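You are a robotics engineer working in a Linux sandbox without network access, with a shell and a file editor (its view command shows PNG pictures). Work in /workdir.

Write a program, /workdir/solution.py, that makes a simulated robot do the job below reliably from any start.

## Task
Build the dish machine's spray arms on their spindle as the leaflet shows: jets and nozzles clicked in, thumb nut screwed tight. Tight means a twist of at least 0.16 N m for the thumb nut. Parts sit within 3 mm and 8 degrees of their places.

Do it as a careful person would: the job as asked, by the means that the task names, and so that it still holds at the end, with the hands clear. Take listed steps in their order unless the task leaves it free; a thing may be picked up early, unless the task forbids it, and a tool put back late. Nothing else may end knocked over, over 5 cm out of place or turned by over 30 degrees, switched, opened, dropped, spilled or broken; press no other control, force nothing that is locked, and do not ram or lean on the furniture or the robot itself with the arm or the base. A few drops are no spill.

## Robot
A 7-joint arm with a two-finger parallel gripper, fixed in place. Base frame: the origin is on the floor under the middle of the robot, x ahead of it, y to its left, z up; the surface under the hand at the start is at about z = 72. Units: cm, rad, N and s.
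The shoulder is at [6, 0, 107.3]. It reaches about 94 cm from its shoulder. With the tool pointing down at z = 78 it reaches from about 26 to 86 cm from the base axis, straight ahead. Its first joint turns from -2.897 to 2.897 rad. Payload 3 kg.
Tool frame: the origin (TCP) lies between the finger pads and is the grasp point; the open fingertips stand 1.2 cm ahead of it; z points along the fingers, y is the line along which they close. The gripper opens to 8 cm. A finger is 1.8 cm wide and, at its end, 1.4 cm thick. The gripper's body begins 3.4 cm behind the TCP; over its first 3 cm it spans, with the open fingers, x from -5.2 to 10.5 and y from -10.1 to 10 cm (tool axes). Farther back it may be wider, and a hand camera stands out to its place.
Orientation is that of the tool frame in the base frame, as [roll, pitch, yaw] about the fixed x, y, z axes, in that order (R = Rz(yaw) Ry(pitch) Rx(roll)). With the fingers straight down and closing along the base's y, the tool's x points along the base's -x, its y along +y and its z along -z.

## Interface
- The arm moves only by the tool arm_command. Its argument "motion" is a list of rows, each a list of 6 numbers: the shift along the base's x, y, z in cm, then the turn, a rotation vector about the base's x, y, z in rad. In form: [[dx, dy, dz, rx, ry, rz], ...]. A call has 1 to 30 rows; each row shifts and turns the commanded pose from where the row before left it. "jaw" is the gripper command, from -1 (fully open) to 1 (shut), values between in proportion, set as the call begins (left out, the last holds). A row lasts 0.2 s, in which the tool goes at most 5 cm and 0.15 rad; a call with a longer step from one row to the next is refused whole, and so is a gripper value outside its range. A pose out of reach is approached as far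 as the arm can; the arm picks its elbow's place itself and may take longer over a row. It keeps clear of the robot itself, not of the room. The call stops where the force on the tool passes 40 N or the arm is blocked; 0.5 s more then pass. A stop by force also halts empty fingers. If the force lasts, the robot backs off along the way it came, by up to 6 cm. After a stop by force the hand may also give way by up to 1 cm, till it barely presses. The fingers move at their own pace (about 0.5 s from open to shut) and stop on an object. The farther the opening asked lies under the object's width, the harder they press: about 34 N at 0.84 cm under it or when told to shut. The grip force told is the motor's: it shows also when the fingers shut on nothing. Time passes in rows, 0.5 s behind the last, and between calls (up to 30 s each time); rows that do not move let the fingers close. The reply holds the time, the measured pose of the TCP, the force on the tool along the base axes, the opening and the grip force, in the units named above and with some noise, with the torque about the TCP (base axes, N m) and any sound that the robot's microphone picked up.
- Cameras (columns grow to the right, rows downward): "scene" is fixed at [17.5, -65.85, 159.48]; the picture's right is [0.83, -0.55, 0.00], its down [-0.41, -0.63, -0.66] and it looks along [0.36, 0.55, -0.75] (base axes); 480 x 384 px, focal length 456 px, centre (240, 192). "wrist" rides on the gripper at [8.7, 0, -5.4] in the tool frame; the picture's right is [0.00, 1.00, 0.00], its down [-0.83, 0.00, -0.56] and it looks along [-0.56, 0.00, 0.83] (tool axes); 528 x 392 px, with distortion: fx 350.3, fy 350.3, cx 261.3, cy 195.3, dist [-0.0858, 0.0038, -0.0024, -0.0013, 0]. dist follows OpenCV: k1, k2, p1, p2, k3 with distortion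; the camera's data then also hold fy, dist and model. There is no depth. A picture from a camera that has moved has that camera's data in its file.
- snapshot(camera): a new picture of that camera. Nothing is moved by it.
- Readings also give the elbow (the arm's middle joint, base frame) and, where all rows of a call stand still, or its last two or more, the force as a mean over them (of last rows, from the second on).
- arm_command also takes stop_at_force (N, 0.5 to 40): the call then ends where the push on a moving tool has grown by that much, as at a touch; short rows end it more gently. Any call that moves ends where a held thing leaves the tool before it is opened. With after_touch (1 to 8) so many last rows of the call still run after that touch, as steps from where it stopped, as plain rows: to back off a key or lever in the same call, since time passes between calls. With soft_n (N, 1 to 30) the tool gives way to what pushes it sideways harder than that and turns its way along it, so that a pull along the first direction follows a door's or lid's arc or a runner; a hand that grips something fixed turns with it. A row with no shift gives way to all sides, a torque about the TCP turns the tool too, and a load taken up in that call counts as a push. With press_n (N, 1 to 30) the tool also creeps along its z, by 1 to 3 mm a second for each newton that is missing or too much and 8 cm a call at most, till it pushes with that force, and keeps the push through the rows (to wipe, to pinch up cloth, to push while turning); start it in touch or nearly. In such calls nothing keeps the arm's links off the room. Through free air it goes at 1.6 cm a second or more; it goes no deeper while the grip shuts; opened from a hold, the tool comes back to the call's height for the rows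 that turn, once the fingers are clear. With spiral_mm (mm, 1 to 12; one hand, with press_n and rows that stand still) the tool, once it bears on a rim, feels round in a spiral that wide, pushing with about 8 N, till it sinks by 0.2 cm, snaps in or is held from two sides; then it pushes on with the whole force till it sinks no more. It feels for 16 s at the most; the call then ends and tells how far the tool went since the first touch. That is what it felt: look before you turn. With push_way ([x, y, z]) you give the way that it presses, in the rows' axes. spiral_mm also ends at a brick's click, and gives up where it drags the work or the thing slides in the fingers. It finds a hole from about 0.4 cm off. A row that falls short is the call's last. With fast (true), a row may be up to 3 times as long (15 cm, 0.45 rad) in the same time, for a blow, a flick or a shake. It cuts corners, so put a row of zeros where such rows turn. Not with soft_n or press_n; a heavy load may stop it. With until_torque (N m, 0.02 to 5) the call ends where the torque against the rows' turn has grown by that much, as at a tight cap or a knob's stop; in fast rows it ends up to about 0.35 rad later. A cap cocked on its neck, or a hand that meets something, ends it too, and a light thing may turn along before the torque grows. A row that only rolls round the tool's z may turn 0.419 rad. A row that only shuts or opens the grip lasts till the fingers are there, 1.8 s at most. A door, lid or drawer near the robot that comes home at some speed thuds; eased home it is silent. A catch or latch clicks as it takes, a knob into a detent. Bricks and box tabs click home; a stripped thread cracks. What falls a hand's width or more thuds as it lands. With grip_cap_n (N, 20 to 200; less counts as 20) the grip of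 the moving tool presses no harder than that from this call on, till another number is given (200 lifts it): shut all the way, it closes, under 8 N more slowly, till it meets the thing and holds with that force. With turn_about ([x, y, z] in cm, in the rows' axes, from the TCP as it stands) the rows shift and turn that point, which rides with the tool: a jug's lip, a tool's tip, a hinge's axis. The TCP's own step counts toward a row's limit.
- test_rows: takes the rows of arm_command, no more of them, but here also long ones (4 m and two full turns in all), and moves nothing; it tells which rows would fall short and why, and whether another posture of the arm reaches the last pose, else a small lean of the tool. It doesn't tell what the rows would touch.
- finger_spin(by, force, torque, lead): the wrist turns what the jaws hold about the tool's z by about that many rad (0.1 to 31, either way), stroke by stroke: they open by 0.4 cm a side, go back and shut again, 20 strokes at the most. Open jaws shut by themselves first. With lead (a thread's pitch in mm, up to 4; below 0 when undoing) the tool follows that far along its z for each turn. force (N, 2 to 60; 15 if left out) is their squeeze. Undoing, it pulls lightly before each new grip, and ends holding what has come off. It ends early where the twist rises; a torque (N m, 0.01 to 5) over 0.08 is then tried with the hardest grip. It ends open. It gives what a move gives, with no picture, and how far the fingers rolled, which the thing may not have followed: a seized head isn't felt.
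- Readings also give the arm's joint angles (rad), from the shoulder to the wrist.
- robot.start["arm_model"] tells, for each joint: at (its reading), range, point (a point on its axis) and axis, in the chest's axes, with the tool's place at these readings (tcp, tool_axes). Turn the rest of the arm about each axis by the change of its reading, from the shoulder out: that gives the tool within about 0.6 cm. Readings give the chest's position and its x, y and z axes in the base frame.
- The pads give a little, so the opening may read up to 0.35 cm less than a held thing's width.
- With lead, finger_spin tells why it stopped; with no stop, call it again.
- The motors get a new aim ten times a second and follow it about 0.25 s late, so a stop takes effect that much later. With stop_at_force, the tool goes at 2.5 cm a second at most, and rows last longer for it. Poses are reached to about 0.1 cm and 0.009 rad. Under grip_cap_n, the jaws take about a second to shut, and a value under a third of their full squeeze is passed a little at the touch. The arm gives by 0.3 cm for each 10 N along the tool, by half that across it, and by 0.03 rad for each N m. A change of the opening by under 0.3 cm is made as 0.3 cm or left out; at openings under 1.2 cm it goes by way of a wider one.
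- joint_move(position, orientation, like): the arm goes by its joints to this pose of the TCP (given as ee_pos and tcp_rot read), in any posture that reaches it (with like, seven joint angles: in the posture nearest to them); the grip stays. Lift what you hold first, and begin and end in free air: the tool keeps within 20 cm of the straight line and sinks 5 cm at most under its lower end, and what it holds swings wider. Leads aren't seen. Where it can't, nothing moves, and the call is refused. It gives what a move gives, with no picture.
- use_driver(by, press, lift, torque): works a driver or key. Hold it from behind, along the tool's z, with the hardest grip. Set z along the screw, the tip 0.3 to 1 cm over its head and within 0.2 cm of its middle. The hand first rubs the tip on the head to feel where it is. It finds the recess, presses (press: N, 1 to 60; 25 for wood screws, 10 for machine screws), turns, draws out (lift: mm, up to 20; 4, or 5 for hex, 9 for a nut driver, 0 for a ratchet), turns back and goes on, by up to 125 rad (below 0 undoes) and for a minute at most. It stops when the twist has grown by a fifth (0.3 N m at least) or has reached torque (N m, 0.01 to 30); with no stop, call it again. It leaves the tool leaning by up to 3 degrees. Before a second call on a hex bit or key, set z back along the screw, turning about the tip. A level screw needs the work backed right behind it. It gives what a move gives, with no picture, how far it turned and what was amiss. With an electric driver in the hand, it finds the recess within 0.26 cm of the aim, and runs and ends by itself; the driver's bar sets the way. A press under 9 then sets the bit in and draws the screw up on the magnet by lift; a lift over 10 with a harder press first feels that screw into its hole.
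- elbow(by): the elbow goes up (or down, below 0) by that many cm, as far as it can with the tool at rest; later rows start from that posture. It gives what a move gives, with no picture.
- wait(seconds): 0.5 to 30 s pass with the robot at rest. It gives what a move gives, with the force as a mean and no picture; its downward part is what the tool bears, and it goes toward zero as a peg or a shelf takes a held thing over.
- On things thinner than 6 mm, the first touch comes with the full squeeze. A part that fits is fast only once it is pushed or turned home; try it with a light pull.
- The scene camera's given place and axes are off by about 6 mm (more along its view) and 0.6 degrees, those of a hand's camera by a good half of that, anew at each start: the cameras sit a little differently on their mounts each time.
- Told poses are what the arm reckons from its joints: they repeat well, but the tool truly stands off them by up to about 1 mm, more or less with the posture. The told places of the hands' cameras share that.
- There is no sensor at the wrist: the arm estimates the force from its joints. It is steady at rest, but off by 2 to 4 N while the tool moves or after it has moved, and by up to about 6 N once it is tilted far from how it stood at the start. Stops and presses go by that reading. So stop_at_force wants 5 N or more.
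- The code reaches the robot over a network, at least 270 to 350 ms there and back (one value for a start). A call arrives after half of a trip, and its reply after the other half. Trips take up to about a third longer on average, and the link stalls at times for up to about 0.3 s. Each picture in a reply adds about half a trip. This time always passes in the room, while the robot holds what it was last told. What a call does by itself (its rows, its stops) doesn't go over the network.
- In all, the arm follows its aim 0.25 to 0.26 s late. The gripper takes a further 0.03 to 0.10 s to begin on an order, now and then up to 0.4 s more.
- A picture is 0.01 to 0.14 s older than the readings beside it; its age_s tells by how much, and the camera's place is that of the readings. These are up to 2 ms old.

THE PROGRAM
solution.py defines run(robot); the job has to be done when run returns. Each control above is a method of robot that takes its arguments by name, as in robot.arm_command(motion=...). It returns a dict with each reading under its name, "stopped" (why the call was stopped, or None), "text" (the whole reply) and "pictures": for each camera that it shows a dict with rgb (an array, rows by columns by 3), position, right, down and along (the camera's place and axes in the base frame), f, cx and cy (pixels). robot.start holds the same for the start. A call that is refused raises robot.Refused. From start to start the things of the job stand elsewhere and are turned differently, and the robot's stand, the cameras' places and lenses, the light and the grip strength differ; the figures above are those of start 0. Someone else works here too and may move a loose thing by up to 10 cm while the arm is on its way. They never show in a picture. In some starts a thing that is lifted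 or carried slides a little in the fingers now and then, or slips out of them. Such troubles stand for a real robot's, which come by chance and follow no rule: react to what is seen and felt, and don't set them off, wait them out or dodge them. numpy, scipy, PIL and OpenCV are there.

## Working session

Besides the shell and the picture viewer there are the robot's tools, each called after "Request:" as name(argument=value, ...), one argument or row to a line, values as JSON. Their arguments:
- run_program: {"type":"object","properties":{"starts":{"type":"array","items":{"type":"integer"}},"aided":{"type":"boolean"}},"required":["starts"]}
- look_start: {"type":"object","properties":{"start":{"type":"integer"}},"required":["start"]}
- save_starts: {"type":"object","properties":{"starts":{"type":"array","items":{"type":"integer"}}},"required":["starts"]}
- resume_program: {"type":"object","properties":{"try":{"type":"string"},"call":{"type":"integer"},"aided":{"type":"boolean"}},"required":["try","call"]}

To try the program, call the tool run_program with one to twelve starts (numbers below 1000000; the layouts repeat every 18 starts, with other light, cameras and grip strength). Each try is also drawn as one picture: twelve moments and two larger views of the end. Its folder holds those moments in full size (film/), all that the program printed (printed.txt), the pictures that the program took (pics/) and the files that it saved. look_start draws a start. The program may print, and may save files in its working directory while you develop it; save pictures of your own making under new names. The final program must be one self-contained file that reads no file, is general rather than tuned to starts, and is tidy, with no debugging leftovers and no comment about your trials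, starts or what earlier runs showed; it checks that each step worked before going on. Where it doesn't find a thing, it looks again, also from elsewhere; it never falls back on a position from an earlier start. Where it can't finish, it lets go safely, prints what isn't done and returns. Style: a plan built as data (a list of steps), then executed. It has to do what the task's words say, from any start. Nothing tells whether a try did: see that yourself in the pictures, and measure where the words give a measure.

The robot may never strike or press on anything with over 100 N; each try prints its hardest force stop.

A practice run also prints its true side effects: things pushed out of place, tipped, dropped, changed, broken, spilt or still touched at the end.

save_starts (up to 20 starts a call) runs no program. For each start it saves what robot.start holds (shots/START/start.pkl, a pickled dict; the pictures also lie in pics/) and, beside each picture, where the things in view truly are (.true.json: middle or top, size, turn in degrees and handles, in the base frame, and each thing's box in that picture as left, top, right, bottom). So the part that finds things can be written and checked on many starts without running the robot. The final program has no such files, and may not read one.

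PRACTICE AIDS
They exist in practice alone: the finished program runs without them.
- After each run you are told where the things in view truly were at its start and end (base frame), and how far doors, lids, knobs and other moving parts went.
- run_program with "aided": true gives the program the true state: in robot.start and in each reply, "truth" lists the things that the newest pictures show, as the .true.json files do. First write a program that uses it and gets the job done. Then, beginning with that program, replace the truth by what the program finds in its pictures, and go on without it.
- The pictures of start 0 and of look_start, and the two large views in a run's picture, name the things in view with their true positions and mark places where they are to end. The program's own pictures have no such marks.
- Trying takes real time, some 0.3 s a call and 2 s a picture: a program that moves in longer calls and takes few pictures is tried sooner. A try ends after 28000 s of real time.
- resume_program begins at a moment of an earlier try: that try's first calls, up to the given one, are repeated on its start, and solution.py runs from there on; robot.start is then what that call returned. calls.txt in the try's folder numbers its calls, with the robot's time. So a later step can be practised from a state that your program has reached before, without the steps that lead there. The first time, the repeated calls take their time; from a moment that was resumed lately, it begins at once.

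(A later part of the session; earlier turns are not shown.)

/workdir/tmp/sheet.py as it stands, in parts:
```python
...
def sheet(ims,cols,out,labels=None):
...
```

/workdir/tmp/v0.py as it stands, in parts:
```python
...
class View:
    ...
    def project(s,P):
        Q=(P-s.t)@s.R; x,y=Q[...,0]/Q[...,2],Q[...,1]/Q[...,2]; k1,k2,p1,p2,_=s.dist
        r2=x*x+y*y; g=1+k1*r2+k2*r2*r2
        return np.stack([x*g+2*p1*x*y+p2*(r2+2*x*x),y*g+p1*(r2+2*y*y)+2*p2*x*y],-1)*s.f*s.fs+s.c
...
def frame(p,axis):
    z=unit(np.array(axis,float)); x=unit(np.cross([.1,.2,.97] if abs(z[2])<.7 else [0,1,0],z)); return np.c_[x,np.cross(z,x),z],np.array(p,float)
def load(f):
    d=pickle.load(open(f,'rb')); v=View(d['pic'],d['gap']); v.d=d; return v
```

```bash
cd /workdir && cat solution.py tmp/sheet.py && python3 - <<'E'
import sys; sys.path.insert(0,'tmp')
from sheet import *
import pickle
run='runs/008_start108'
F=['s0','s1','s2','s3','s4','s5']
ims=[pickle.load(open(f'{run}/{f}.pkl','rb'))['pic']['rgb'][:,:,::-1] for f in F]
sheet(ims,3,'tmp/a.png',F)
print(pickle.load(open(run+'/truth.pk','rb')))
E
```

```text
import numpy as np, pickle, math
from scipy.spatial.transform import Rotation as Rot
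DOWN=np.diag([-1.,1,-1])
np.set_printoptions(suppress=True,linewidth=200)
def rv(v): return Rot.from_rotvec(v).as_matrix()
class B:
    def __init__(s,robot):
        s.r=robot; s.last=robot.start; s.n=0
        s.p,s.R=s.meas()
    def meas(s): return np.array(s.last['ee_pos'],float),Rot.from_euler('xyz',s.last['tcp_rot']).as_matrix()
    def rows(s,p,R,step=5,turn=0.15):
        d=np.array(p)-s.p; w=Rot.from_matrix(R@s.R.T).as_rotvec()
        n=max(1,math.ceil(max(np.linalg.norm(d)/step,np.linalg.norm(w)/turn)*1.01))
        return [[float(x) for x in np.r_[d,w]/n]]*n
    def show(s,tag):
        p,R=s.meas(); L=s.last
        extra=[l for l in L['text'].split('\n') if not l.startswith(('time','ee_pos','tcp_rot','contact','moment','finger_gap','grasp_f','joint','elbow','chest'))]
        print(tag,np.round(s.p,2),'err',np.round(p-s.p,2),np.round(Rot.from_matrix(R@s.R.T).as_rotvec()*1000),'F',L['contact_force'],'gap',L['finger_gap'],L['grasp_force'],'t',L['time'],L['stopped'] or '',extra or '')
    def go(s,p=None,R=None,step=4,turn=.14,z=0,**k):
        R=s.R if R is None else R; p=s.p if p is None else np.array(p,float)
        rows=s.rows(p,R,step,turn)+[[0]*6]*z
        for i in range(0,len(rows),30):
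            s.last=s.r.arm_command(motion=rows[i:i+30],**k)
        s.p,s.R=p,R; s.show('go')
        if s.last['stopped'] or 'press_n' in k or 'soft_n' in k: s.p,s.R=s.meas()
        return s.last
    def by(s,d,**k): return s.go(s.p+d,**k)
    def jaw(s,w,**k):
        s.last=s.r.arm_command(motion=[[0]*6],jaw=1-w/4,**k); s.show('jaw')
    def wait(s,t): s.last=s.r.wait(seconds=t); s.show('wait')
    def jm(s,p,R,**k):
        s.last=s.r.joint_move(position=[float(x) for x in p],orientation=[float(x) for x in Rot.from_matrix(R).as_euler('xyz')],**k); s.p,s.R=np.array(p,float),R; s.show('jm'); print(s.last['joint angles'])
    def snap(s,name,cam='wrist',what=()):
        r=s.r.snapshot(camera=cam)
        pickle.dump(dict(pic=r['pictures'][cam],p=s.p,R=s.R,truth=r.get('truth'),gap=s.last['finger_gap']),open(name+'.pkl','wb'))
        print('snap',name,[(t['name'],t['centre'],t['yaw'],t['tilt']) for t in (r.get('truth') or []) if t['name'] in what])
        return r
def tool(yaw=0,pitch=0): return rv([0,0,yaw])@rv([0,-pitch,0])@DOWN
CAM=np.array([8.7,0,-5.4]); AL=np.array([-.56,0,.83])
def aim(target,R,dist): return np.array(target)-R@(CAM+AL*dist)
D=np.pi/180
def run(robot):
    import sys; sys.stdout=open("log.txt","w",buffering=1)
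    b=B(robot); sc=robot.start['pictures']['scene']
    c=sc['position']+sc['along']*(72-sc['position'][2])/sc['along'][2]; b0=np.arctan2(c[1],c[0]); print(c,b0/D)
    cur=np.arctan2(b.p[1],b.p[0])
    b.jaw(0); b.snap('f'); 
    s=1 if cur<b0 else -1; k=0
    for r,db in [(48,-27),(48,0),(48,27),(68,24),(68,0),(68,-24)]:
        a=b0+s*db*D
        b.go([r*np.cos(a),r*np.sin(a),104],tool(a,-15*D),z=1,jaw=-1); b.snap('s%d'%k); k+=1
    b.go([68*np.cos(b0),68*np.sin(b0),100],tool(b0,25*D),z=1); b.snap('l')
    b.snap('sc','scene')
import pickle,cv2,numpy as np,sys
def sheet(ims,cols,out,labels=None):
    h=max(i.shape[0] for i in ims); w=max(i.shape[1] for i in ims)
    rows=(len(ims)+cols-1)//cols
    S=np.zeros((rows*h,cols*w,3),np.uint8)
    for k,i in enumerate(ims):
        y,x=k//cols*h,k%cols*w
        S[y:y+i.shape[0],x:x+i.shape[1]]=i
        if labels: cv2.putText(S,str(labels[k]),(x+3,y+14),0,.5,(0,255,255),1)
    cv2.imwrite(out,S)
[{'name': 'arm bearing', 'centre': [52.3, 11.9, 72.5], 'size': [3.6, 3.6, 1.0], 'yaw': 104.0, 'tilt': 0, 'foot_top_z': [72.0, 73.0]}, {'name': 'wash arm', 'centre': [76.1, 16.5, 73.2], 'size': [31.6, 4.8, 2.4], 'yaw': -74.0, 'tilt': 0, 'foot_top_z': [72.0, 74.4]}, {'name': 'arm spacer', 'centre': [71.1, -13.4, 73.4], 'size': [2.8, 2.8, 2.2], 'yaw': 20.0, 'tilt': 90, 'foot_top_z': [71.4, 75.3]}, {'name': 'rinse arm', 'centre': [79.2, -28.4, 73.0], 'size': [27.6, 3.6, 2.0], 'yaw': -82.0, 'tilt': 0, 'foot_top_z': [72.0, 74.0]}, {'name': 'thrust washer', 'centre': [65.8, -40.5, 74.8], 'size': [3.0, 3.0, 0.4], 'yaw': -92.0, 'tilt': 0, 'foot_top_z': [74.6, 75.0]}, {'name': 'red jet', 'centre': [59.2, -0.4, 73.0], 'size': [2.1, 2.1, 2.6], 'yaw': 99.0, 'tilt': 90, 'foot_top_z': [71.8, 74.3]}, {'name': 'blue jet', 'centre': [69.6, -17.7, 73.0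], 'size': [2.1, 2.1, 2.6], 'yaw': -134.0, 'tilt': 90, 'foot_top_z': [72.0, 74.1]}, {'name': 'blue jet', 'centre': [51.2, -6.9, 73.0], 'size': [2.1, 2.1, 2.6], 'yaw': 3.0, 'tilt': 90, 'foot_top_z': [72.0, 74.1]}, {'name': 'red jet', 'centre': [37.7, 20.1, 73.0], 'size': [2.1, 2.1, 2.6], 'yaw': 179.0, 'tilt': 90, 'foot_top_z': [72.0, 74.1]}, {'name': 'rinse nozzle', 'centre': [82.7, -10.7, 72.7], 'size': [1.5, 1.5, 2.3], 'yaw': -169.0, 'tilt': 90, 'foot_top_z': [72.0, 73.5]}, {'name': 'rinse nozzle', 'centre': [51.7, -25.4, 72.7], 'size': [1.5, 1.5, 2.3], 'yaw': 150.0, 'tilt': 90, 'foot_top_z': [72.0, 73.5]}, {'name': 'rinse nozzle', 'centre': [55.8, -46.4, 72.7], 'size': [1.5, 1.5, 2.3], 'yaw': 25.0, 'tilt': 90, 'foot_top_z': [72.0, 73.5]}, {'name': 'rinse nozzle', 'centre': [69.4, -48.0, 72.7], 'size': [1.5, 1.5, 2.3], 'yaw': 120.0, 'tilt': 90, 'foot_top_z': [71.7, 73.8]}, {'name': 'thumb nut', 'centre': [86.5, -31.5, 72.8], 'size': [3.4, 3.4, 1.6], 'yaw': -93.0, 'tilt': 180, 'foot_top_z': [72.0, 73.6]}, {'name': 'nozzle rack', 'centre': [63.1, -36.4, 73.3], 'size': [20.0, 11.0, 2.6], 'yaw': -92.0, 'tilt': 0, 'foot_top_z': [72.0, 74.6]}, {'name': 'spray arm leaflet', 'centre': [96.4, -2.0, 85.3], 'size': [42.0, 19.3, 26.5], 'yaw': -88.0, 'tilt': 0, 'foot_top_z': [72.0, 98.5]}, {'name': 'jet rack', 'centre': [60.8, 21.8, 73.2], 'size': [20.0, 11.0, 2.5], 'yaw': -97.0, 'tilt': 0, 'foot_top_z': [72.0, 74.5]}]
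```

View /workdir/tmp/a.png

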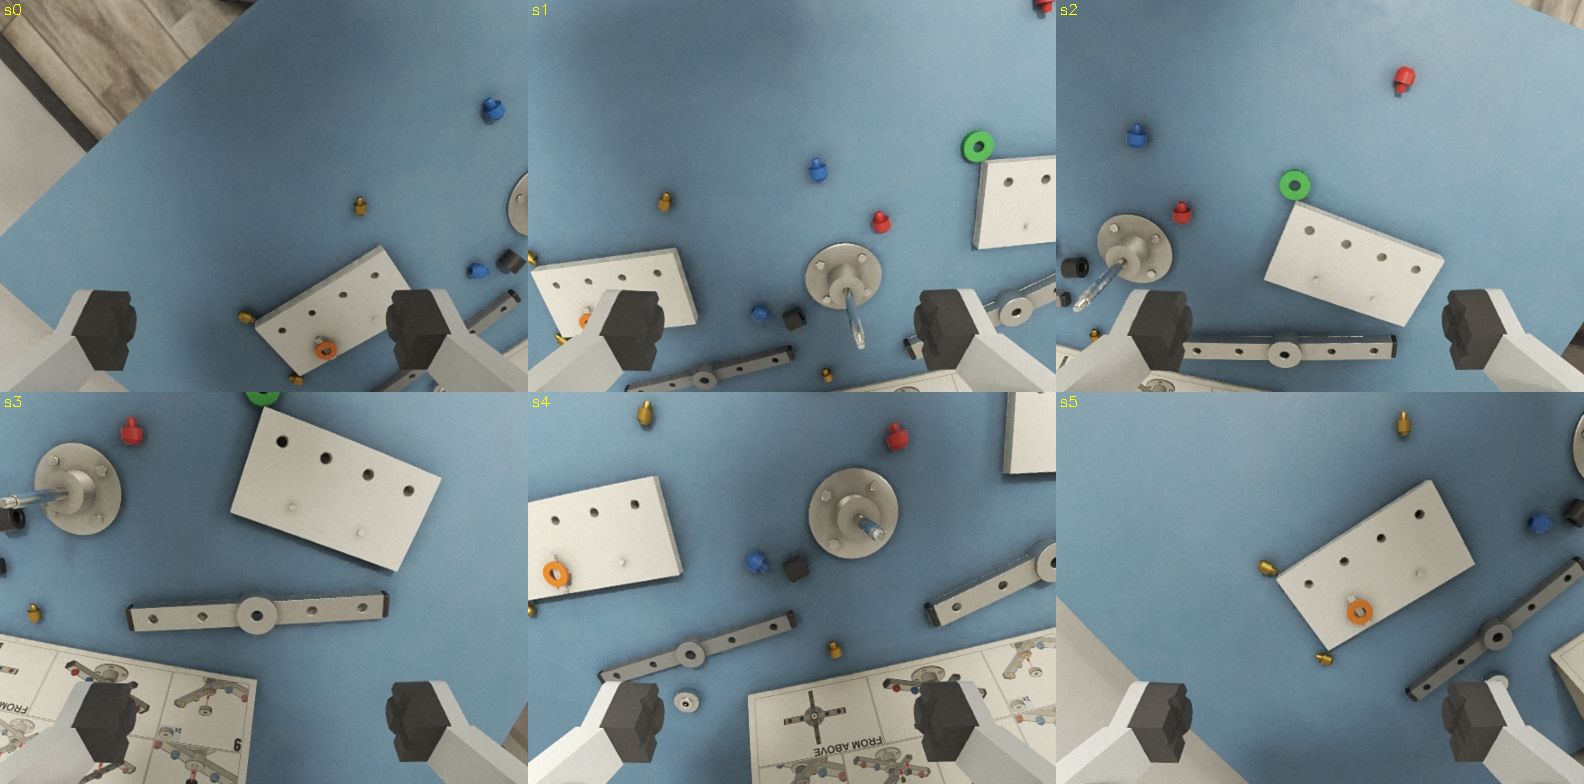

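```bash
cd /workdir && python3 - <<'E'
import sys; sys.path.insert(0,'tmp')
from sheet import *
import pickle
run='runs/008_start108'
a=pickle.load(open(f'{run}/f.pkl','rb')); b=pickle.load(open(f'{run}/s2.pkl','rb'))
def crop(d,x0,x1,y0=270,y1=392,s=5):
    im=d['pic']['rgb'][y0:y1,x0:x1,::-1]
    im=(255*(im/255.)**.6).astype('u1')
    return cv2.resize(im,None,fx=s,fy=s,interpolation=cv2.INTER_CUBIC)
im=np.hstack([crop(b,50,150),crop(a,200,320),crop(b,375,475)])
cv2.imwrite('tmp/a.png',im); print(a['gap'],b['gap'],im.shape)
E
```

```text
0.0 7.94 (610, 1600, 3)
```

View /workdir/tmp/a.png

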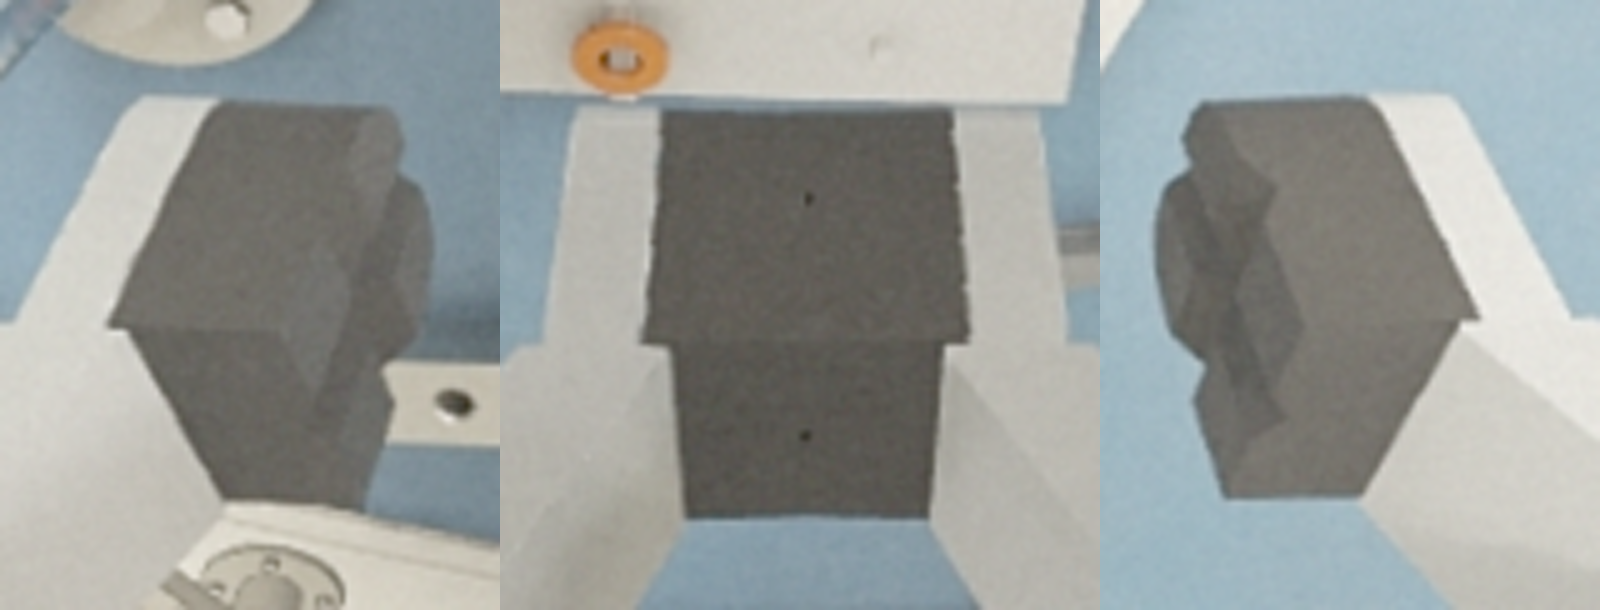

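```bash
cd /workdir && cat > tmp/cs.py <<'E'
import sys; sys.path.insert(0,'tmp')
from v0 import *
import glob,collections
np.set_printoptions(suppress=True,linewidth=200,precision=2)
runs=sorted(glob.glob('runs/00[89]_*'))
S=collections.defaultdict(list)
def lc(c):
    c=np.log(c+8.); return np.stack([c[...,0]-c[...,1],c[...,2]-c[...,1],c.mean(-1)],-1)
for run in runs:
    T=pickle.load(open(run+'/truth.pk','rb')); V=[load(f'{run}/s{i}.pkl') for i in range(6)]
    tab=np.median(np.concatenate([lc(v.rgb[:280:4,::4].astype('f4')).reshape(-1,3) for v in V]),0)
    fin=np.median(np.concatenate([lc(v.rgb[350:385,5:50].astype('f4')).reshape(-1,3) for v in V]+[lc(v.rgb[350:385,480:520].astype('f4')).reshape(-1,3) for v in V]),0)
    pad=np.median(np.concatenate([lc(v.rgb[310:340,92:110].astype('f4')).reshape(-1,3) for v in V]),0)
    out={}
    for t in T:
        for v in V:
            c=np.array(t['centre'],float)
            n=t['name']
            if n in('arm bearing','thrust washer','thumb nut'): c=c+[1.2,0,t['size'][2]/2]
            if 'rack' in n: c[2]=74
            if n in('wash arm','rinse arm'): c=c+[8.5*np.cos(np.radians(t['yaw'])),8.5*np.sin(np.radians(t['yaw'])),.5]
            if 'leaflet' in n: continue
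            u,w=v.project(c)
            if 10<u<518 and 10<w<275:
                p=lc(v.rgb[int(w)-1:int(w)+2,int(u)-1:int(u)+2].astype('f4')).reshape(-1,3)
                S[n].append(np.median(p,0)-[fin[0],fin[1],tab[2]])
    print(run[-3:],'table',tab,'finger',fin,'pad',pad,'t-f',tab-fin)
for n,s in S.items():
    s=np.array(s); print(n,len(s),*np.percentile(s,[10,50,90],axis=0))
E
python3 tmp/cs.py
```

```text
108 table [-0.19  0.08  4.93] finger [ 0.01 -0.05  5.25] pad [ 0.03 -0.08  4.25] t-f [-0.2   0.13 -0.32]
109 table [-0.22  0.14  4.87] finger [-0.01 -0.01  5.18] pad [ 0.01 -0.02  4.17] t-f [-0.21  0.14 -0.31]
110 table [-0.19  0.1   4.81] finger [ 0.01 -0.03  5.2 ] pad [ 0.03 -0.06  4.15] t-f [-0.2   0.13 -0.4 ]
111 table [-0.18  0.1   5.  ] finger [ 0.01 -0.02  5.25] pad [ 0.03 -0.05  4.25] t-f [-0.19  0.12 -0.25]
112 table [-0.16  0.1   4.97] finger [ 0.04 -0.04  5.29] pad [ 0.07 -0.05  4.45] t-f [-0.2   0.14 -0.32]
113 table [-0.19  0.07  4.83] finger [ 0.02 -0.06  5.18] pad [ 0.05 -0.1   4.15] t-f [-0.21  0.13 -0.36]
114 table [-0.22  0.13  5.01] finger [-0.01 -0.    5.21] pad [ 0.01 -0.03  4.3 ] t-f [-0.21  0.14 -0.2 ]
115 table [-0.24  0.13  5.01] finger [-0.02  0.01  5.3 ] pad [-0.03  0.01  4.31] t-f [-0.22  0.13 -0.29]
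116 table [-0.2   0.12  4.92] finger [ 0.   -0.02  5.21] pad [ 0.03 -0.03  4.28] t-f [-0.2   0.14 -0.29]
117 table [-0.14  0.08  5.04] finger [ 0.02 -0.03  5.26] pad [ 0.06 -0.08  4.34] t-f [-0.16  0.11 -0.22]
118 table [-0.18  0.1   4.93] finger [ 0.03 -0.04  5.28] pad [ 0.06 -0.06  4.28] t-f [-0.21  0.14 -0.35]
119 table [-0.16  0.1   4.89] finger [ 0.03 -0.03  5.27] pad [ 0.07 -0.06  4.27] t-f [-0.19  0.13 -0.38]
120 table [-0.19  0.11  5.06] finger [-0.01 -0.01  5.31] pad [ 0.   -0.02  4.38] t-f [-0.18  0.11 -0.25]
121 table [-0.15  0.07  5.01] finger [ 0.06 -0.06  5.23] pad [ 0.07 -0.06  4.28] t-f [-0.21  0.13 -0.21]
122 table [-0.19  0.07  4.99] finger [-0.   -0.04  5.36] pad [ 0.03 -0.09  4.49] t-f [-0.19  0.12 -0.37]
123 table [-0.21  0.12  4.96] finger [-0.01 -0.01  5.25] pad [ 0.01 -0.03  4.33] t-f [-0.2   0.13 -0.29]
124 table [-0.18  0.11  5.04] finger [ 0.03 -0.02  5.39] pad [ 0.05 -0.04  4.52] t-f [-0.21  0.13 -0.35]
125 table [-0.2   0.1   5.01] finger [ 0.01 -0.04  5.3 ] pad [ 0.03 -0.07  4.29] t-f [-0.2   0.14 -0.28]
arm bearing 37 [-0.66 -0.64 -0.36] [-0.62 -0.59 -0.17] [-0.5  -0.49 -0.06]
wash arm 25 [ 0.02 -0.06  0.05] [ 0.03 -0.05  0.14] [ 0.04 -0.03  0.21]
arm spacer 47 [-0.19 -0.03 -2.34] [-0.01  0.02 -1.5 ] [ 0.04  0.14 -0.7 ]
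thrust washer 30 [ 0.1  -0.86 -0.37] [ 0.44 -0.69 -0.22] [ 0.55 -0.09  0.07]
red jet 87 [ 0.7  -0.09 -0.61] [ 0.93 -0.06 -0.4 ] [ 1.04 -0.02 -0.16]
blue jet 78 [-0.55  0.32 -0.63] [-0.45  0.44 -0.27] [-0.34  0.5  -0.  ]
rinse nozzle 173 [ 0.13 -0.84 -0.64] [ 0.24 -0.76 -0.38] [ 0.28 -0.47 -0.13]
nozzle rack 40 [ 0.01 -0.04  0.24] [ 0.01 -0.02  0.34] [ 0.02 -0.01  0.44]
jet rack 44 [ 0.01 -0.03  0.27] [ 0.01 -0.02  0.37] [ 0.02 -0.01  0.44]
thumb nut 37 [-0.1  -0.06 -0.23] [ 0.02 -0.02  0.11] [0.04 0.07 0.26]
rinse arm 23 [-0.01 -0.04 -0.24] [-0.   -0.02 -0.11] [0.01 0.   0.02]
```

```bash
cd /workdir && cat > tmp/cs2.py <<'E'
import sys; sys.path.insert(0,'tmp')
from v0 import *
from sheet import sheet
import glob
runs=sorted(glob.glob('runs/00[89]_*'))
ims=[];lab=[]
for k,run in enumerate(runs):
    T=pickle.load(open(run+'/truth.pk','rb')); V=[load(f'{run}/s{i}.pkl') for i in range(6)]
    t=[t for t in T if t['name']=='thumb nut'][0]
    L=[]
    for v in V:
        u,w=v.project(np.array(t['centre'],float))
        if 25<u<503 and 25<w<367 and not (w>280 and (u<140 or u>385)): L.append((np.linalg.norm(v.t-t['centre']),v,u,w))
    L.sort(key=lambda a:a[0])
    for _,v,u,w in (L*2)[:2]:
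        ims.append(cv2.resize(cv2.getRectSubPix(v.rgb[:,:,::-1].copy(),(58,58),(u,w)),None,fx=3,fy=3,interpolation=cv2.INTER_CUBIC)); lab.append(f"{k} t{t['tilt']} z{t['centre'][2]} n{len(L)}")
sheet(ims,9,'tmp/a.png',lab)
E
python3 tmp/cs2.py
```

```text
(no output)
```

View /workdir/tmp/a.png

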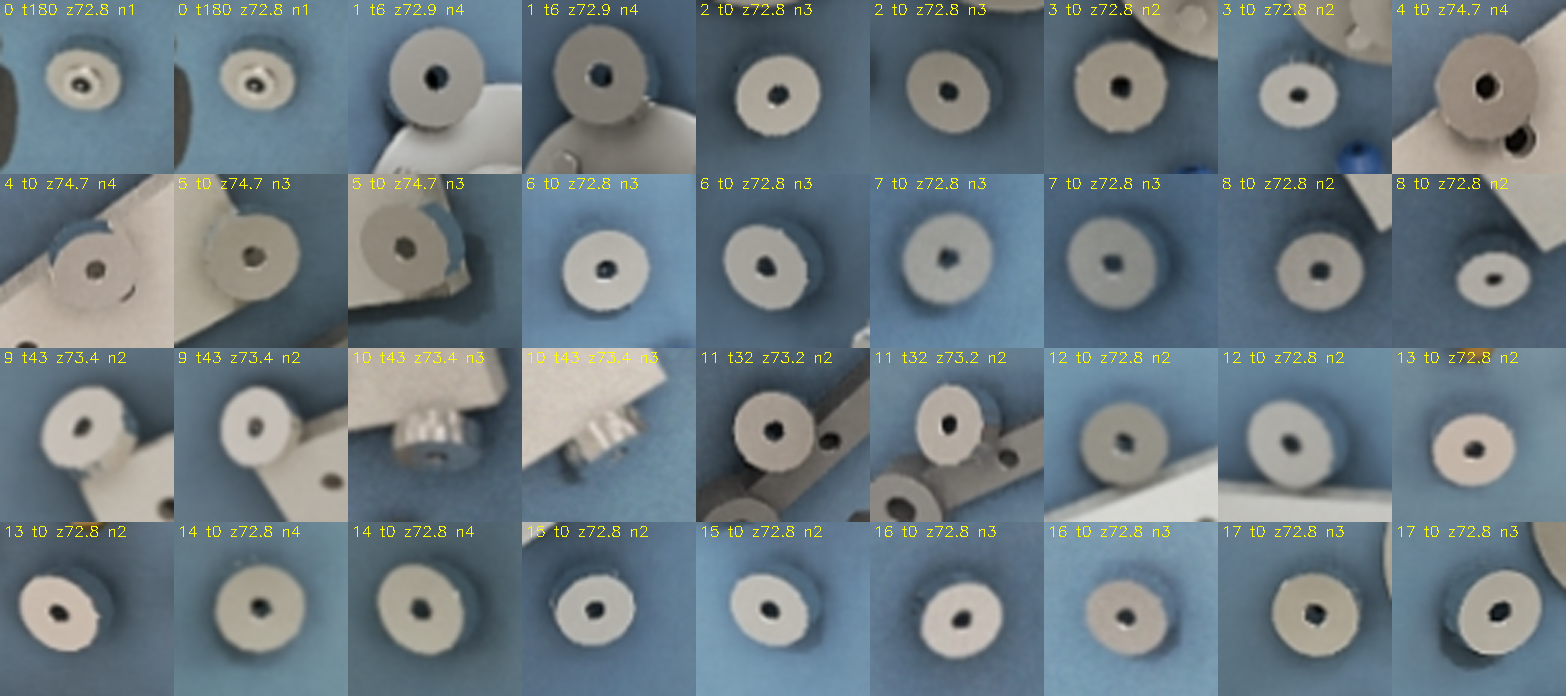

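```bash
cd /workdir
cat > src/a_shapes.py <<'E'
"""Builds the dish machine's spray arms on their spindle, as the leaflet shows.

Lengths are in cm and angles in rad. A pose is a 4 x 4 matrix; a part's own z is
the axis that points up once it is fitted.
"""
import itertools
import math
from dataclasses import dataclass

import cv2
import numpy as np
from numpy.linalg import inv, norm
from scipy.spatial.transform import Rotation

DEG = math.pi / 180
TABLE = 72.0
OPEN = 8.0
X, Y, Z = np.eye(3)


# ---------------------------------------------------------------- geometry

def unit(v):
    v = np.asarray(v, float)
    return v / (norm(v, axis=-1, keepdims=True) + 1e-12)


def spin(vector):
    return cv2.Rodrigues(np.asarray(vector, float))[0]


def turn_between(a, b):
    """The rotation vector that takes pose a's axes to pose b's."""
    return Rotation.from_matrix(b[:3, :3] @ a[:3, :3].T).as_rotvec()


def pose(origin=(0, 0, 0), axes=np.eye(3)):
    T = np.eye(4)
    T[:3, :3], T[:3, 3] = axes, origin
    return T


def apply(T, points):
    return points @ T[:3, :3].T + T[:3, 3]


def shifted(T, by):
    return pose(by) @ T


def nudged(T, step, pivot=None):
    """T shifted by step[:3] and turned by step[3:6] about the pivot (its origin if left out)."""
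    pivot, R = T[:3, 3] if pivot is None else pivot, spin(step[3:6])
    return pose(pivot + step[:3] + R @ (T[:3, 3] - pivot), R @ T[:3, :3])


def level(angle):
    return np.array([math.cos(angle), math.sin(angle), 0.0])


def bearing(v):
    return math.atan2(v[1], v[0])


def wrap(angle, period=2 * math.pi):
    return (angle + period / 2) % period - period / 2


def tipped(heading, tilt):
    """Axes whose z leans from the vertical by tilt towards the heading."""
    return spin(Z * heading) @ spin(Y * tilt)


def tilt_of(T):
    return math.acos(np.clip(T[2, 2], -1, 1))


def hand_axes(heading, pitch=0.0):
    """Fingers down, then swung towards the heading by pitch, which lowers the camera."""
    return tipped(heading, math.pi - pitch)


# ------------------------------------------------------------------ shapes

class Lathe:
    """A solid of revolution: (radius, z) corners from the bottom up, and a bore."""

    def __init__(self, profile, bore=0.0, at=(0, 0, 0), step=0.22):
        self.profile, self.bore, self.at = np.array(profile, float), bore, np.array(at, float)
        self.step = step
        loop = np.vstack([[bore, profile[0][1]], self.profile, [bore, profile[-1][1]]])
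        sides = np.roll(loop, -1, 0) - loop
        faces = unit(np.c_[sides[:, 1], -sides[:, 0]])
        rims = []
        for corner, out in zip(loop, unit(faces + np.roll(faces, 1, 0))):
            if corner[0] > 0:
                count = int(np.clip(2 * math.pi * corner[0] / step, 14, 64))
                rims.append(self._ring(corner, out, (np.arange(count) + 0.5) * 2 * math.pi / count))
        self.rims = np.concatenate(rims)
        self.walls = [wall for wall in zip(loop[1:-2], sides[1:-2], faces[1:-2]) if wall[2][0] > 0.3]

    def _ring(self, corner, out, angles, along=None):
        def lift(rz):
            rz = np.asarray(rz)
            return np.stack(np.broadcast_arrays(rz[..., 0] * np.cos(angles), rz[..., 0] * np.sin(angles),
                                                rz[..., 1]), -1)
        way = np.c_[-np.sin(angles), np.cos(angles), 0 * angles] if along is None else lift(along)
        return np.stack([lift(corner) + self.at, way, lift(out)], 1)

    def edges(self, eye):
        """Rows of (point, direction, outward) on the rims and on the outline seen from the eye."""
        eye, found = eye - self.at, [self.rims]
        for start, side, face in self.walls:
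            graze = (start[0] - face[1] * (eye[2] - start[1]) / face[0]) / (norm(eye[:2]) + 1e-9)
            if abs(graze) < 1:
                count = int(np.clip(norm(side) / self.step, 1, 14))
                corners = np.tile(start + side * ((np.arange(count) + 0.5) / count)[:, None], (2, 1))
                angles = bearing(eye) + np.repeat([1, -1], count) * math.acos(graze)
                found.append(self._ring(corners, face, angles, unit(side)))
        return np.concatenate(found)

    def holds(self, points):
        q = points - self.at
        radius = np.hypot(q[..., 0], q[..., 1])
        outer = np.interp(q[..., 2], self.profile[:, 1], self.profile[:, 0], left=0, right=0)
        return (radius < outer) & (radius >= self.bore)

    def skin(self):
        heights = np.arange(self.profile[0, 1] + 0.3, self.profile[-1, 1], 0.6)
        radii = np.interp(heights, self.profile[:, 1], self.profile[:, 0])
        rings = [self._ring(corner, (1, 0), np.linspace(0, 2 * math.pi, int(8 + 6 * corner[0]), False))[:, 0]
                 for corner in np.vstack([self.profile, np.c_[radii, heights]])]
        return np.concatenate(rings)


class Block:
    """A box between two corners."""

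    def __init__(self, low, high, step=0.5):
        self.low, self.high, self.step = np.array(low, float), np.array(high, float), step
        middle, half = (self.low + self.high) / 2, (self.high - self.low) / 2
        rows = []
        for k, signs in itertools.product(range(3), itertools.product((-1, 1), repeat=2)):
            out, way, count = np.insert(signs, k, 0), np.eye(3)[k], max(1, int(2 * half[k] / step))
            rows += [(middle + half * (out + way * s), way, unit(out))
                     for s in (np.arange(count) + 0.5) * 2 / count - 1]
        self.rims = np.array(rows)

    def edges(self, eye):
        return self.rims

    def holds(self, points):
        return ((points > self.low) & (points < self.high)).all(-1)

    def skin(self):
        ticks = [np.linspace(a, b, 2 + int((b - a) / self.step / 1.2)) for a, b in zip(self.low, self.high)]
        grid = np.stack(np.meshgrid(*ticks), -1).reshape(-1, 3)
        return grid[((grid == self.low) | (grid == self.high)).any(1)]


class Mark:
    """Edges drawn on a face, with no body of their own."""

    def __init__(self, rows):
        self.rims = np.array(rows, float)

    @classmethod
    def circle(cls, radius, at):
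        return cls([(at + radius * level(a), level(a + math.pi / 2), Z) for a in np.arange(16) * math.pi / 8])

    def edges(self, eye):
        return self.rims

    def holds(self, points):
        return np.zeros(points.shape[:-1], bool)

    def skin(self):
        return self.rims[:1, 0]


class Shape:
    """A kind of thing: its solids, and the band of its axis where the pads take it."""

    DEPTHS = np.array([0.04, 0.1, 0.2, 0.35, 0.55, 0.8, 1.2, 1.7, 2.4, 3.4, 5.0])

    def __init__(self, *solids, band=None, width=None, sockets=(), seat=None, two_faced=False):
        self.solids, self.band, self.width = solids, band, width
        self.sockets, self.seat, self.two_faced = sockets, seat, two_faced
        self.skin = np.concatenate([solid.skin() for solid in solids])
        self.low, self.high = self.skin.min(0), self.skin.max(0)
        self.middle = (self.low + self.high) / 2

    def edges(self, eye):
        """The edges that the eye sees, and which of them lie on the outline."""
        rows = np.concatenate([solid.edges(eye) for solid in self.solids])
        probe = rows[:, 0] + 0.03 * rows[:, 2]
        depths = np.r_[-self.DEPTHS, 0, self.DEPTHS]
        march = probe[:, None] + unit(probe - eye)[:, None] * depths[:, None]
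        hit = np.any([solid.holds(march) for solid in self.solids], 0)
        seen = ~hit[:, depths <= 0].any(1)
        return rows[seen], ~hit[seen].any(1)


def ring(radius, height):
    return Shape(Lathe([(radius, 0), (radius, height)], bore=0.65),
                 band=(0, height), width=2 * radius, two_faced=True)


def spray_arm(half, width, seat, hub, height, sockets, mouth):
    sockets = [side * reach for reach in sockets for side in (1, -1)]
    return Shape(Lathe([(hub, 0), (hub, height)], bore=0.65),
                 Block((-half, -width / 2, 0), (-hub * 0.8, width / 2, seat)),
                 Block((hub * 0.8, -width / 2, 0), (half, width / 2, seat)),
                 Block((-half - 0.8, -width / 2, 0), (-half, width / 2, seat)),
                 Block((half, -width / 2, 0), (half + 0.8, width / 2, seat)),
                 *[Mark.circle(mouth, np.array([x, 0, seat])) for x in sockets],
                 band=(0, height), width=2 * hub, sockets=sockets, seat=seat)


JET = Shape(Lathe([(0.37, -1.0), (0.5, -0.83), (0.5, 0), (1.05, 0), (1.05, 1.12), (0.55, 1.6)]),
            Mark.circle(0.25, 1.6 * Z), band=(0, 1.12), width=2.1)
NOZZLE = Shape(Lathe([(0.28, -0.8), (0.38, -0.66), (0.38, 0), (0.72, 0), (0.72, 1.12), (0.35, 1.5)], step=0.16),
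               band=(0, 1.12), width=1.44)
BEARING, SPACER, WASHER = ring(1.8, 1.0), ring(1.4, 2.2), ring(1.5, 0.4)
NUT = Shape(Lathe([(0.9, 0), (0.9, 0.4), (1.7, 0.4), (1.7, 1.6)], bore=0.45), band=(0.4, 1.6), width=3.4)
WASH_ARM = spray_arm(15, 3.0, 1.8, 2.4, 2.4, (6.5, 12.5), 0.6)
RINSE_ARM = spray_arm(13, 2.0, 1.4, 1.8, 2.0, (5.5, 11.0), 0.46)
BOSS, SHOULDER, TIP = 3.5, 11.5, 12.7
SPINDLE = Shape(Lathe([(5, 0), (5, 0.5), (2.2, 0.5), (2.2, BOSS), (0.55, BOSS), (0.55, SHOULDER),
                       (0.4, SHOULDER), (0.4, TIP)], step=0.35))
BOLTS = Shape(*[Lathe([(0.52, 0.5), (0.52, 0.9)], at=3.7 * level((k + 0.5) * math.pi / 2)) for k in range(4)])
RACK = Shape(Block((-10, -5.5, 0), (10, 5.5, 2.0)))
BOARD = Shape(Block((-0.4, -21, 0), (0, 21, 31), step=1.0))
BOARD_LEAN = 31 * DEG

# Each kind of thing: its shape, the colour it is found by, and how many there are.
KINDS = {
    "spindle": (SPINDLE, "grey", 1),
    "leaflet": (BOARD, "grey", 1),
    "rack": (RACK, "grey", 2),
    "wash arm": (WASH_ARM, "grey", 1),
    "rinse arm": (RINSE_ARM, "grey", 1),
    "bearing": (BEARING, "green", 1),
    "red jet": (JET, "red", 2),
    "blue jet": (JET, "blue", 2),
    "washer": (WASHER, "orange", 1),
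    "nozzle": (NOZZLE, "brass", 4),
    "spacer": (SPACER, "black", 1),
    "nut": (NUT, "grey", 1),
}
E
cat > tmp/t1.py <<'E'
import pickle,glob,numpy as np
from scipy.spatial.transform import Rotation as R
np.set_printoptions(suppress=True,linewidth=200,precision=4)
for s in [0,1,2,3,7,19,36,1000,54321]:
    d=pickle.load(open(f'shots/{s}/start.pkl','rb')); p=d['pictures']['wrist']
    Rt=R.from_euler('xyz',d['tcp_rot']).as_matrix()
    print(s,Rt.T@(np.array(p['position'])-d['ee_pos']),Rt.T@p['along'],Rt.T@p['right'],p['f'],p['cx'],p['cy'],p['dist'],d['chest position'])
print(p.keys())
for run in sorted(glob.glob('runs/00[89]_*')):
    T=pickle.load(open(run+'/truth.pk','rb')); print([t['foot_top_z'][0] for t in T if 'rack' in t['name']],end='')
E
python3 tmp/t1.py
```

```text
0 [ 8.6994 -0.018  -5.3274] [-0.5611  0.0005  0.8278] [-0.0001  1.     -0.0006] 350.3 261.3 195.3 [-0.0858  0.0038 -0.0024 -0.0013  0.    ] [0.0, 0.01, 107.28]
1 [ 8.63  -0.012 -5.33 ] [-0.5625  0.0004  0.8268] [0.0014 1.     0.0004] 350.3 261.3 195.3 [-0.0858  0.0038 -0.0024 -0.0013  0.    ] [0.01, -0.01, 107.32]
2 [ 8.69    0.0257 -5.31  ] [-0.5626 -0.0014  0.8268] [-0.0013  1.      0.0009] 350.3 261.3 195.3 [-0.0858  0.0038 -0.0024 -0.0013  0.    ] [0.01, 0.0, 107.3]
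3 [ 8.67   -0.0227 -5.3   ] [-0.5613 -0.002   0.8277] [-0.0007  1.      0.002 ] 350.3 261.3 195.3 [-0.0858  0.0038 -0.0024 -0.0013  0.    ] [0.02, -0.01, 107.3]
7 [ 8.62    0.0122 -5.34  ] [-0.5618 -0.0006  0.8274] [0.0008 1.     0.0014] 350.3 261.3 195.3 [-0.0858  0.0038 -0.0024 -0.0013  0.    ] [-0.0, 0.01, 107.28]
19 [ 8.69   0.018 -5.33 ] [-0.5629 -0.0007  0.8265] [-0.0006  1.      0.0003] 350.3 261.3 195.3 [-0.0858  0.0038 -0.0024 -0.0013  0.    ] [0.0, -0.0, 107.31]
36 [ 8.6406 -0.0404 -5.3028] [-0.5625  0.001   0.8269] [ 0.0013  1.     -0.0003] 350.3 261.3 195.3 [-0.0858  0.0038 -0.0024 -0.0013  0.    ] [0.0, 0.01, 107.3]
1000 [ 8.64   0.037 -5.31 ] [-0.5628 -0.0011  0.8266] [0.0011 1.     0.002 ] 350.3 261.3 195.3 [-0.0858  0.0038 -0.0024 -0.0013  0.    ] [0.01, 0.0, 107.3]
54321 [ 8.61    0.0029 -5.33  ] [-0.5612  0.      0.8277] [ 0.      1.     -0.0001] 350.3 261.3 195.3 [-0.0858  0.0038 -0.0024 -0.0013  0.    ] [-0.0, -0.0, 107.28]
dict_keys(['position', 'right', 'down', 'along', 'f', 'cx', 'cy', 'fy', 'dist', 'model', 'age_s', 'rgb'])
[72.0, 72.0][72.0, 72.0][72.0, 72.0][72.0, 72.0][72.0, 72.0][72.0, 72.0][72.0, 72.0][72.0, 72.0][72.0, 72.0][72.0, 72.0][72.0, 72.0][72.0, 72.0][72.0, 72.0][72.0, 72.0][72.0, 72.0][72.0, 72.0][72.0, 72.0][72.0, 72.0]
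```

```bash
cd /workdir && cat > src/b_vision.py <<'E'


# ------------------------------------------------------------------ vision

MOUNT = pose((8.655, 0, -5.32), np.c_[Y, np.cross(unit((-0.562, 0, 0.827)), Y), unit((-0.562, 0, 0.827))])

# One finger in the tool frame, with y counted from the face of its pad.
FINGER = [((-0.9, 0, -0.56), (0.9, 0.85, 1.2)),
          ((-0.9, 0.7, -0.56), (0.9, 1.42, 1.2)),
          ((-1.0, 0.7, -1.5), (1.0, 2.0, -0.56)),
          ((-1.05, 1.2, -3.4), (1.05, 2.7, -1.5))]
PAD_EDGES = [((0.88, 0.85, -0.4), (0.88, 0.8, 0.9)),
             ((0.5, 0.72, -0.55), (-0.7, 0.72, -0.55)),
             ((0.82, 0.25, 1.17), (0.82, 0.7, 1.17)),
             ((-0.88, 0.15, -0.55), (-0.88, 0.55, -0.55))]

# Hue and least saturation in the plane of log(red / green) and log(blue / green).
PAINTS = {"red": (-4 * DEG, 0.4), "orange": (-54 * DEG, 0.42), "brass": (-74 * DEG, 0.3),
          "green": (-136 * DEG, 0.35), "blue": (135 * DEG, 0.42)}


def ramp(values, start, end):
    return np.clip((values - start) / (end - start), 0, 1).astype("f4")


def finger_boxes(gap):
    boxes = np.array(FINGER) + Y * gap / 2
    return np.concatenate([boxes, np.sort(boxes * (1, -1, 1), axis=1)])


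def corners_of(boxes):
    picks = np.array(list(itertools.product((0, 1), repeat=3)))
    return boxes[:, picks, np.arange(3)]


def lookup(image, pixels):
    flat = pixels.astype("f4").reshape(-1, pixels.shape[-2], 2)
    values = cv2.remap(image, flat[..., 0], flat[..., 1], cv2.INTER_LINEAR, borderMode=cv2.BORDER_REPLICATE)
    return values.reshape(pixels.shape[:-1] + image.shape[2:])


class Eye:
    """What is learnt about the wrist camera: where it sits, and how it shows white and the table."""

    def __init__(self):
        self.mount = MOUNT
        self.white = np.zeros(2)
        self.table = np.array([-0.2, 0.13])


class View:
    """One picture of the wrist camera."""

    def __init__(self, picture, gap, eye):
        self.eye, self.gap = eye, gap
        left, _, right = np.linalg.svd(np.c_[picture["right"], picture["down"], picture["along"]])
        self.tool = pose(picture["position"], left @ right) @ inv(MOUNT)
        self.focus = np.array([picture["f"], picture.get("fy", picture["f"])])
        self.centre = np.array([picture["cx"], picture["cy"]])
        self.dist = picture.get("dist", np.zeros(5))
        self.size = np.array(picture["rgb"].shape[1::-1])
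        smooth = cv2.GaussianBlur(picture["rgb"].astype("f4"), (0, 0), 0.7)
        self.tones = 16 * np.sqrt(smooth + 4)
        logs = np.log(smooth + 8)
        self.chroma, self.light = logs[..., [0, 2]] - logs[..., 1:2], logs.max(-1)
        self.layers = {}

    @property
    def camera(self):
        return self.tool @ self.eye.mount

    def pixels(self, points):
        """Where points given in the camera's frame fall in the picture."""
        xy = np.clip(points[..., :2] / np.maximum(points[..., 2:], 0.1), -1.3, 1.3)
        x, y = xy[..., 0], xy[..., 1]
        k1, k2, p1, p2, k3 = self.dist
        r2 = x * x + y * y
        gain = 1 + r2 * (k1 + r2 * (k2 + r2 * k3))
        return self.centre + self.focus * np.stack([x * gain + 2 * p1 * x * y + p2 * (r2 + 2 * x * x),
                                                    y * gain + 2 * p2 * x * y + p1 * (r2 + 2 * y * y)], -1)

    def project(self, points):
        return self.pixels(apply(inv(self.camera), points))

    def frames(self, pixels, margin=3):
        return ((pixels > margin) & (pixels < self.size - 1 - margin)).all(-1)

    def behind_fingers(self, points, margin=0.06):
        """Whether a finger stands between the camera and points given in the camera's frame."""
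        origin, rays = self.eye.mount[:3, 3], points @ self.eye.mount[:3, :3].T
        boxes = finger_boxes(self.gap) + np.array([[-margin], [margin]])
        cuts = (boxes - origin) / (rays[:, None, None] + 1e-9)
        enter, leave = cuts.min(2).max(-1), cuts.max(2).min(-1)
        return ((enter < leave) & (enter < 1)).any(1)

    def shows(self, points, margin=3):
        local = apply(inv(self.camera), np.atleast_2d(points))
        return self.frames(self.pixels(local), margin) & ~self.behind_fingers(local)

    def layer(self, name):
        """How much each pixel looks like the named colour, from 0 to 1."""
        if name not in self.layers:
            self.layers[name] = self._paint(name)
        return self.layers[name]

    def _paint(self, name):
        if name == "clear":
            clear = np.ones(self.light.shape, "u1")
            for box in corners_of(finger_boxes(self.gap)):
                outline = self.pixels(apply(inv(self.eye.mount), box))
                cv2.fillConvexPoly(clear, cv2.convexHull(outline.round().astype("i4")), 0)
            return cv2.erode(clear, np.ones((7, 7)), borderValue=0).astype("f4")
        if name == "black":
            usual = np.median(self.light[self.layer("clear") > 0])
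            return ramp(usual - self.light, 0.45, 0.85) * (1 - self.layer("blue"))
        chroma = self.chroma - self.eye.white
        if name in PAINTS:
            hue, least = PAINTS[name]
            along, across = chroma @ level(hue)[:2], chroma @ level(hue + math.pi / 2)[:2]
            return ramp(along, least - 0.09, least + 0.09) * ramp(abs(np.arctan2(across, along)), 0.55, 0.3)
        table = self.eye.table
        along, across = chroma @ table / (table @ table), abs(chroma @ unit((-table[1], table[0])))
        if name == "table":
            return ramp(along, 0.35, 0.65) * ramp(along, 2.2, 1.7) * ramp(across, 0.2, 0.1)
        return ramp(along, 0.65, 0.35) * ramp(norm(chroma, axis=-1), 0.4, 0.25)

    def contour(self, shape, T):
        """A shape's visible edges: their points, pixels, normals in the picture, and which are outline."""
        rows, outline = shape.edges(inv(T)[:3, 3])
        points = apply(T, rows[:, 0])
        pixels = self.pixels(points)
        way, out = [self.pixels(points + 0.02 * rows[:, k] @ T[:3, :3].T) - pixels for k in (1, 2)]
        normals = unit(way[:, ::-1] * (1, -1))
        normals *= np.where((normals * out).sum(1) < 0, -1, 1)[:, None]
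        keep = self.frames(pixels) & ~self.behind_fingers(points)
        return rows[keep, 0], pixels[keep], normals[keep], outline[keep]

    def search(self, pixels, normals, reach, colour=None):
        """The likeliest edge along each normal: its offset in pixels and its contrast.

        With a colour, only an edge where that colour ends counts.
        """
        steps = np.arange(-reach - 1.5, reach + 1.6, 0.5)
        line = pixels[:, None] + normals[:, None] * steps[:, None]
        beside = normals[:, None, ::-1] * (0.8, -0.8)
        image = self.layer(colour) if colour else self.tones
        profile = sum(lookup(image, line + k * beside) for k in (-1, 0, 1)) / 3
        drop = profile[:, :-2] - profile[:, 2:]
        slope = 60 * np.maximum(drop, 0) if colour else norm(drop, axis=2)
        before, here, after = slope[:, :-2], slope[:, 1:-1], slope[:, 2:]
        merit = (here >= before) * (here > after) * np.sqrt(here) * np.exp(-1.2 * (steps[2:-2] / reach) ** 2)
        best = np.arange(len(pixels)), merit.argmax(1)
        fine = 0.25 * (before - after)[best] / np.minimum((before + after - 2 * here)[best], -1e-6)
        return steps[2:-2][best[1]] + np.clip(fine, -0.3, 0.3), here[best] * (merit[best] > 0)


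def adjust(sights, slack, passes, colour=None):
    """Finds the numbers x that lay shapes on their edges in the pictures.

    A sight is (view, shape, place), where place(x) is the shape's pose before the camera.
    slack tells how far each number may be from 0. A pass is (reach in cm, by colour or not).
    """
    slack = np.asarray(slack, float)
    x = np.zeros(len(slack))
    for reach, by_colour in passes:
        ties = []
        for view, shape, place in sights:
            T = place(x)
            points, pixels, normals, outline = view.contour(shape, T)
            if by_colour:
                points, pixels, normals = points[outline], pixels[outline], normals[outline]
            if len(points) > 3:
                span = max(1.5, round(reach * view.focus[0] / norm(apply(T, shape.middle))))
                offsets, contrast = view.search(pixels, normals, span, colour if by_colour else None)
                ties.append((view, place, points, normals, (pixels * normals).sum(1) + offsets,
                             np.c_[ramp(contrast, 3, 14), np.full(len(points), 0.25 * span + 0.1)]))
        if not ties:
            break

        def misses(numbers):
            return np.concatenate([(view.pixels(apply(place(numbers), points)) * normals).sum(1) - wanted
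                                   for view, place, points, normals, wanted, _ in ties])
        trust, scale = np.concatenate([tie[-1] for tie in ties]).T
        miss = misses(x)
        slopes = np.array([misses(x + 1e-4 * e) - miss for e in np.eye(len(x))]).T / 1e-4
        step = np.zeros(len(x))
        for _ in range(4):
            weights = trust / (1 + ((miss + slopes @ step) / scale) ** 2) / (1 + scale) ** 2
            step = -np.linalg.solve(slopes.T * weights @ slopes + np.diag(slack ** -2),
                                    slopes.T * weights @ miss + x / slack ** 2)
        x = x + step
    return x


def agreement(views, shape, T, colour=None):
    """How well the pictures bear out a shape at a pose, from 0 to 1, and on how many edge points."""
    edge, paint = [np.zeros(0)], [np.zeros(0)]
    for view in views:
        _, pixels, normals, outline = view.contour(shape, inv(view.camera) @ T)
        if len(pixels) > 3:
            offsets, contrast = view.search(pixels, normals, 2)
            edge.append(ramp(contrast, 3, 10) * np.exp(-(offsets / 1.3) ** 2))
            if colour and outline.any():
                inner, outer = lookup(view.layer(colour), np.array([pixels + k * normals for k in (-2, 2)]))
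                paint.append((inner - outer)[outline])
    edge, paint = np.concatenate(edge), np.concatenate(paint)
    score = edge.sum() / (len(edge) + 5)
    return (score + paint.sum() / (len(paint) + 5)) / 2 if colour else score, len(edge)


ROUGH = [(0.9, True), (0.6, True), (0.35, True)]
FINE = [(0.25, False), (0.15, False), (0.08, False), (0.06, False)]


def fit(views, shape, T, slack, passes, colour=None):
    """The pose near T that suits the pictures; slack is for a shift and a turn in base axes."""
    pivot = apply(T, shape.middle)
    sights = [(view, shape, lambda x, back=inv(view.camera): back @ nudged(T, x, pivot)) for view in views]
    return nudged(T, adjust(sights, slack, passes, colour), pivot)


class Pads:
    """The sharp edges of the finger pads, by which the camera finds its own place."""

    middle = np.zeros(3)

    def __init__(self, gap):
        ends = np.array(PAD_EDGES) + Y * gap / 2
        self.rows = np.array([(a + s * (b - a), unit(b - a), X) for a, b in np.r_[ends, ends * (1, -1, 1)]
                              for s in np.linspace(0, 1, int(3 + 8 * norm(b - a)))])
E
cat > tmp/dv.py <<'E'
import sys,glob,pickle,time,os
sys.path.insert(0,'/workdir/tmp')
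from sheet import sheet
for _f in sorted(glob.glob('/workdir/src/[a-z]_*.py')): exec(compile(open(_f).read(),_f,'exec'))
np.set_printoptions(suppress=True,linewidth=200,precision=3)
RUNS=sorted(glob.glob('/workdir/runs/00[89]_*'))
def load(f,eye):
    d=pickle.load(open(f,'rb')); v=View(d['pic'],d['gap'],eye); v.d=d; v.rgb=d['pic']['rgb']; return v
def overlay(v,items,centre=None,half=60,s=4,gamma=1,dots=True):
    if centre is None: centre=v.project(apply(items[0][1],items[0][0].middle))
    hw=np.array([half,half] if np.isscalar(half) else half)
    M=np.array([[s,0,s*(hw[0]-centre[0])],[0,s,s*(hw[1]-centre[1])]],float)
    im=cv2.warpAffine(np.ascontiguousarray(v.rgb[:,:,::-1]),M,(int(2*hw[0]*s),int(2*hw[1]*s)),flags=cv2.INTER_CUBIC)
    im=(255*(im/255.)**gamma).astype('u1')
    for sh,T in items:
        _,px,n,o=v.contour(sh,inv(v.camera)@T)
        for p,oo in zip(px@M[:,:2].T+M[:,2],o):
            if dots: cv2.circle(im,(int(p[0]*4),int(p[1]*4)),4,(0,255,255) if oo else (255,0,255),-1,cv2.LINE_AA,2)
    return im
E
cat > tmp/c1.py <<'E'
exec(open('tmp/dv.py').read())
# overlay nominal pad edges / finger boxes
ims=[]
for run in RUNS[:3]:
    eye=Eye()
    for f,c in(('s2',(100,330)),('f',(260,330)),('s2',(425,330))):
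        v=load(f'{run}/{f}.pkl',eye); im=overlay(v,[],c,(65,55),4,.6)
        for p in v.pixels(apply(inv(eye.mount),Pads(v.gap).rows[:,0])): cv2.circle(im,tuple(((p-c+(65,55))*4).astype(int)),2,(0,255,255),-1)
        ims.append(im)
sheet(ims[:6],3,'tmp/a.png')
E
python3 tmp/c1.py
```

```text
(no output)
```

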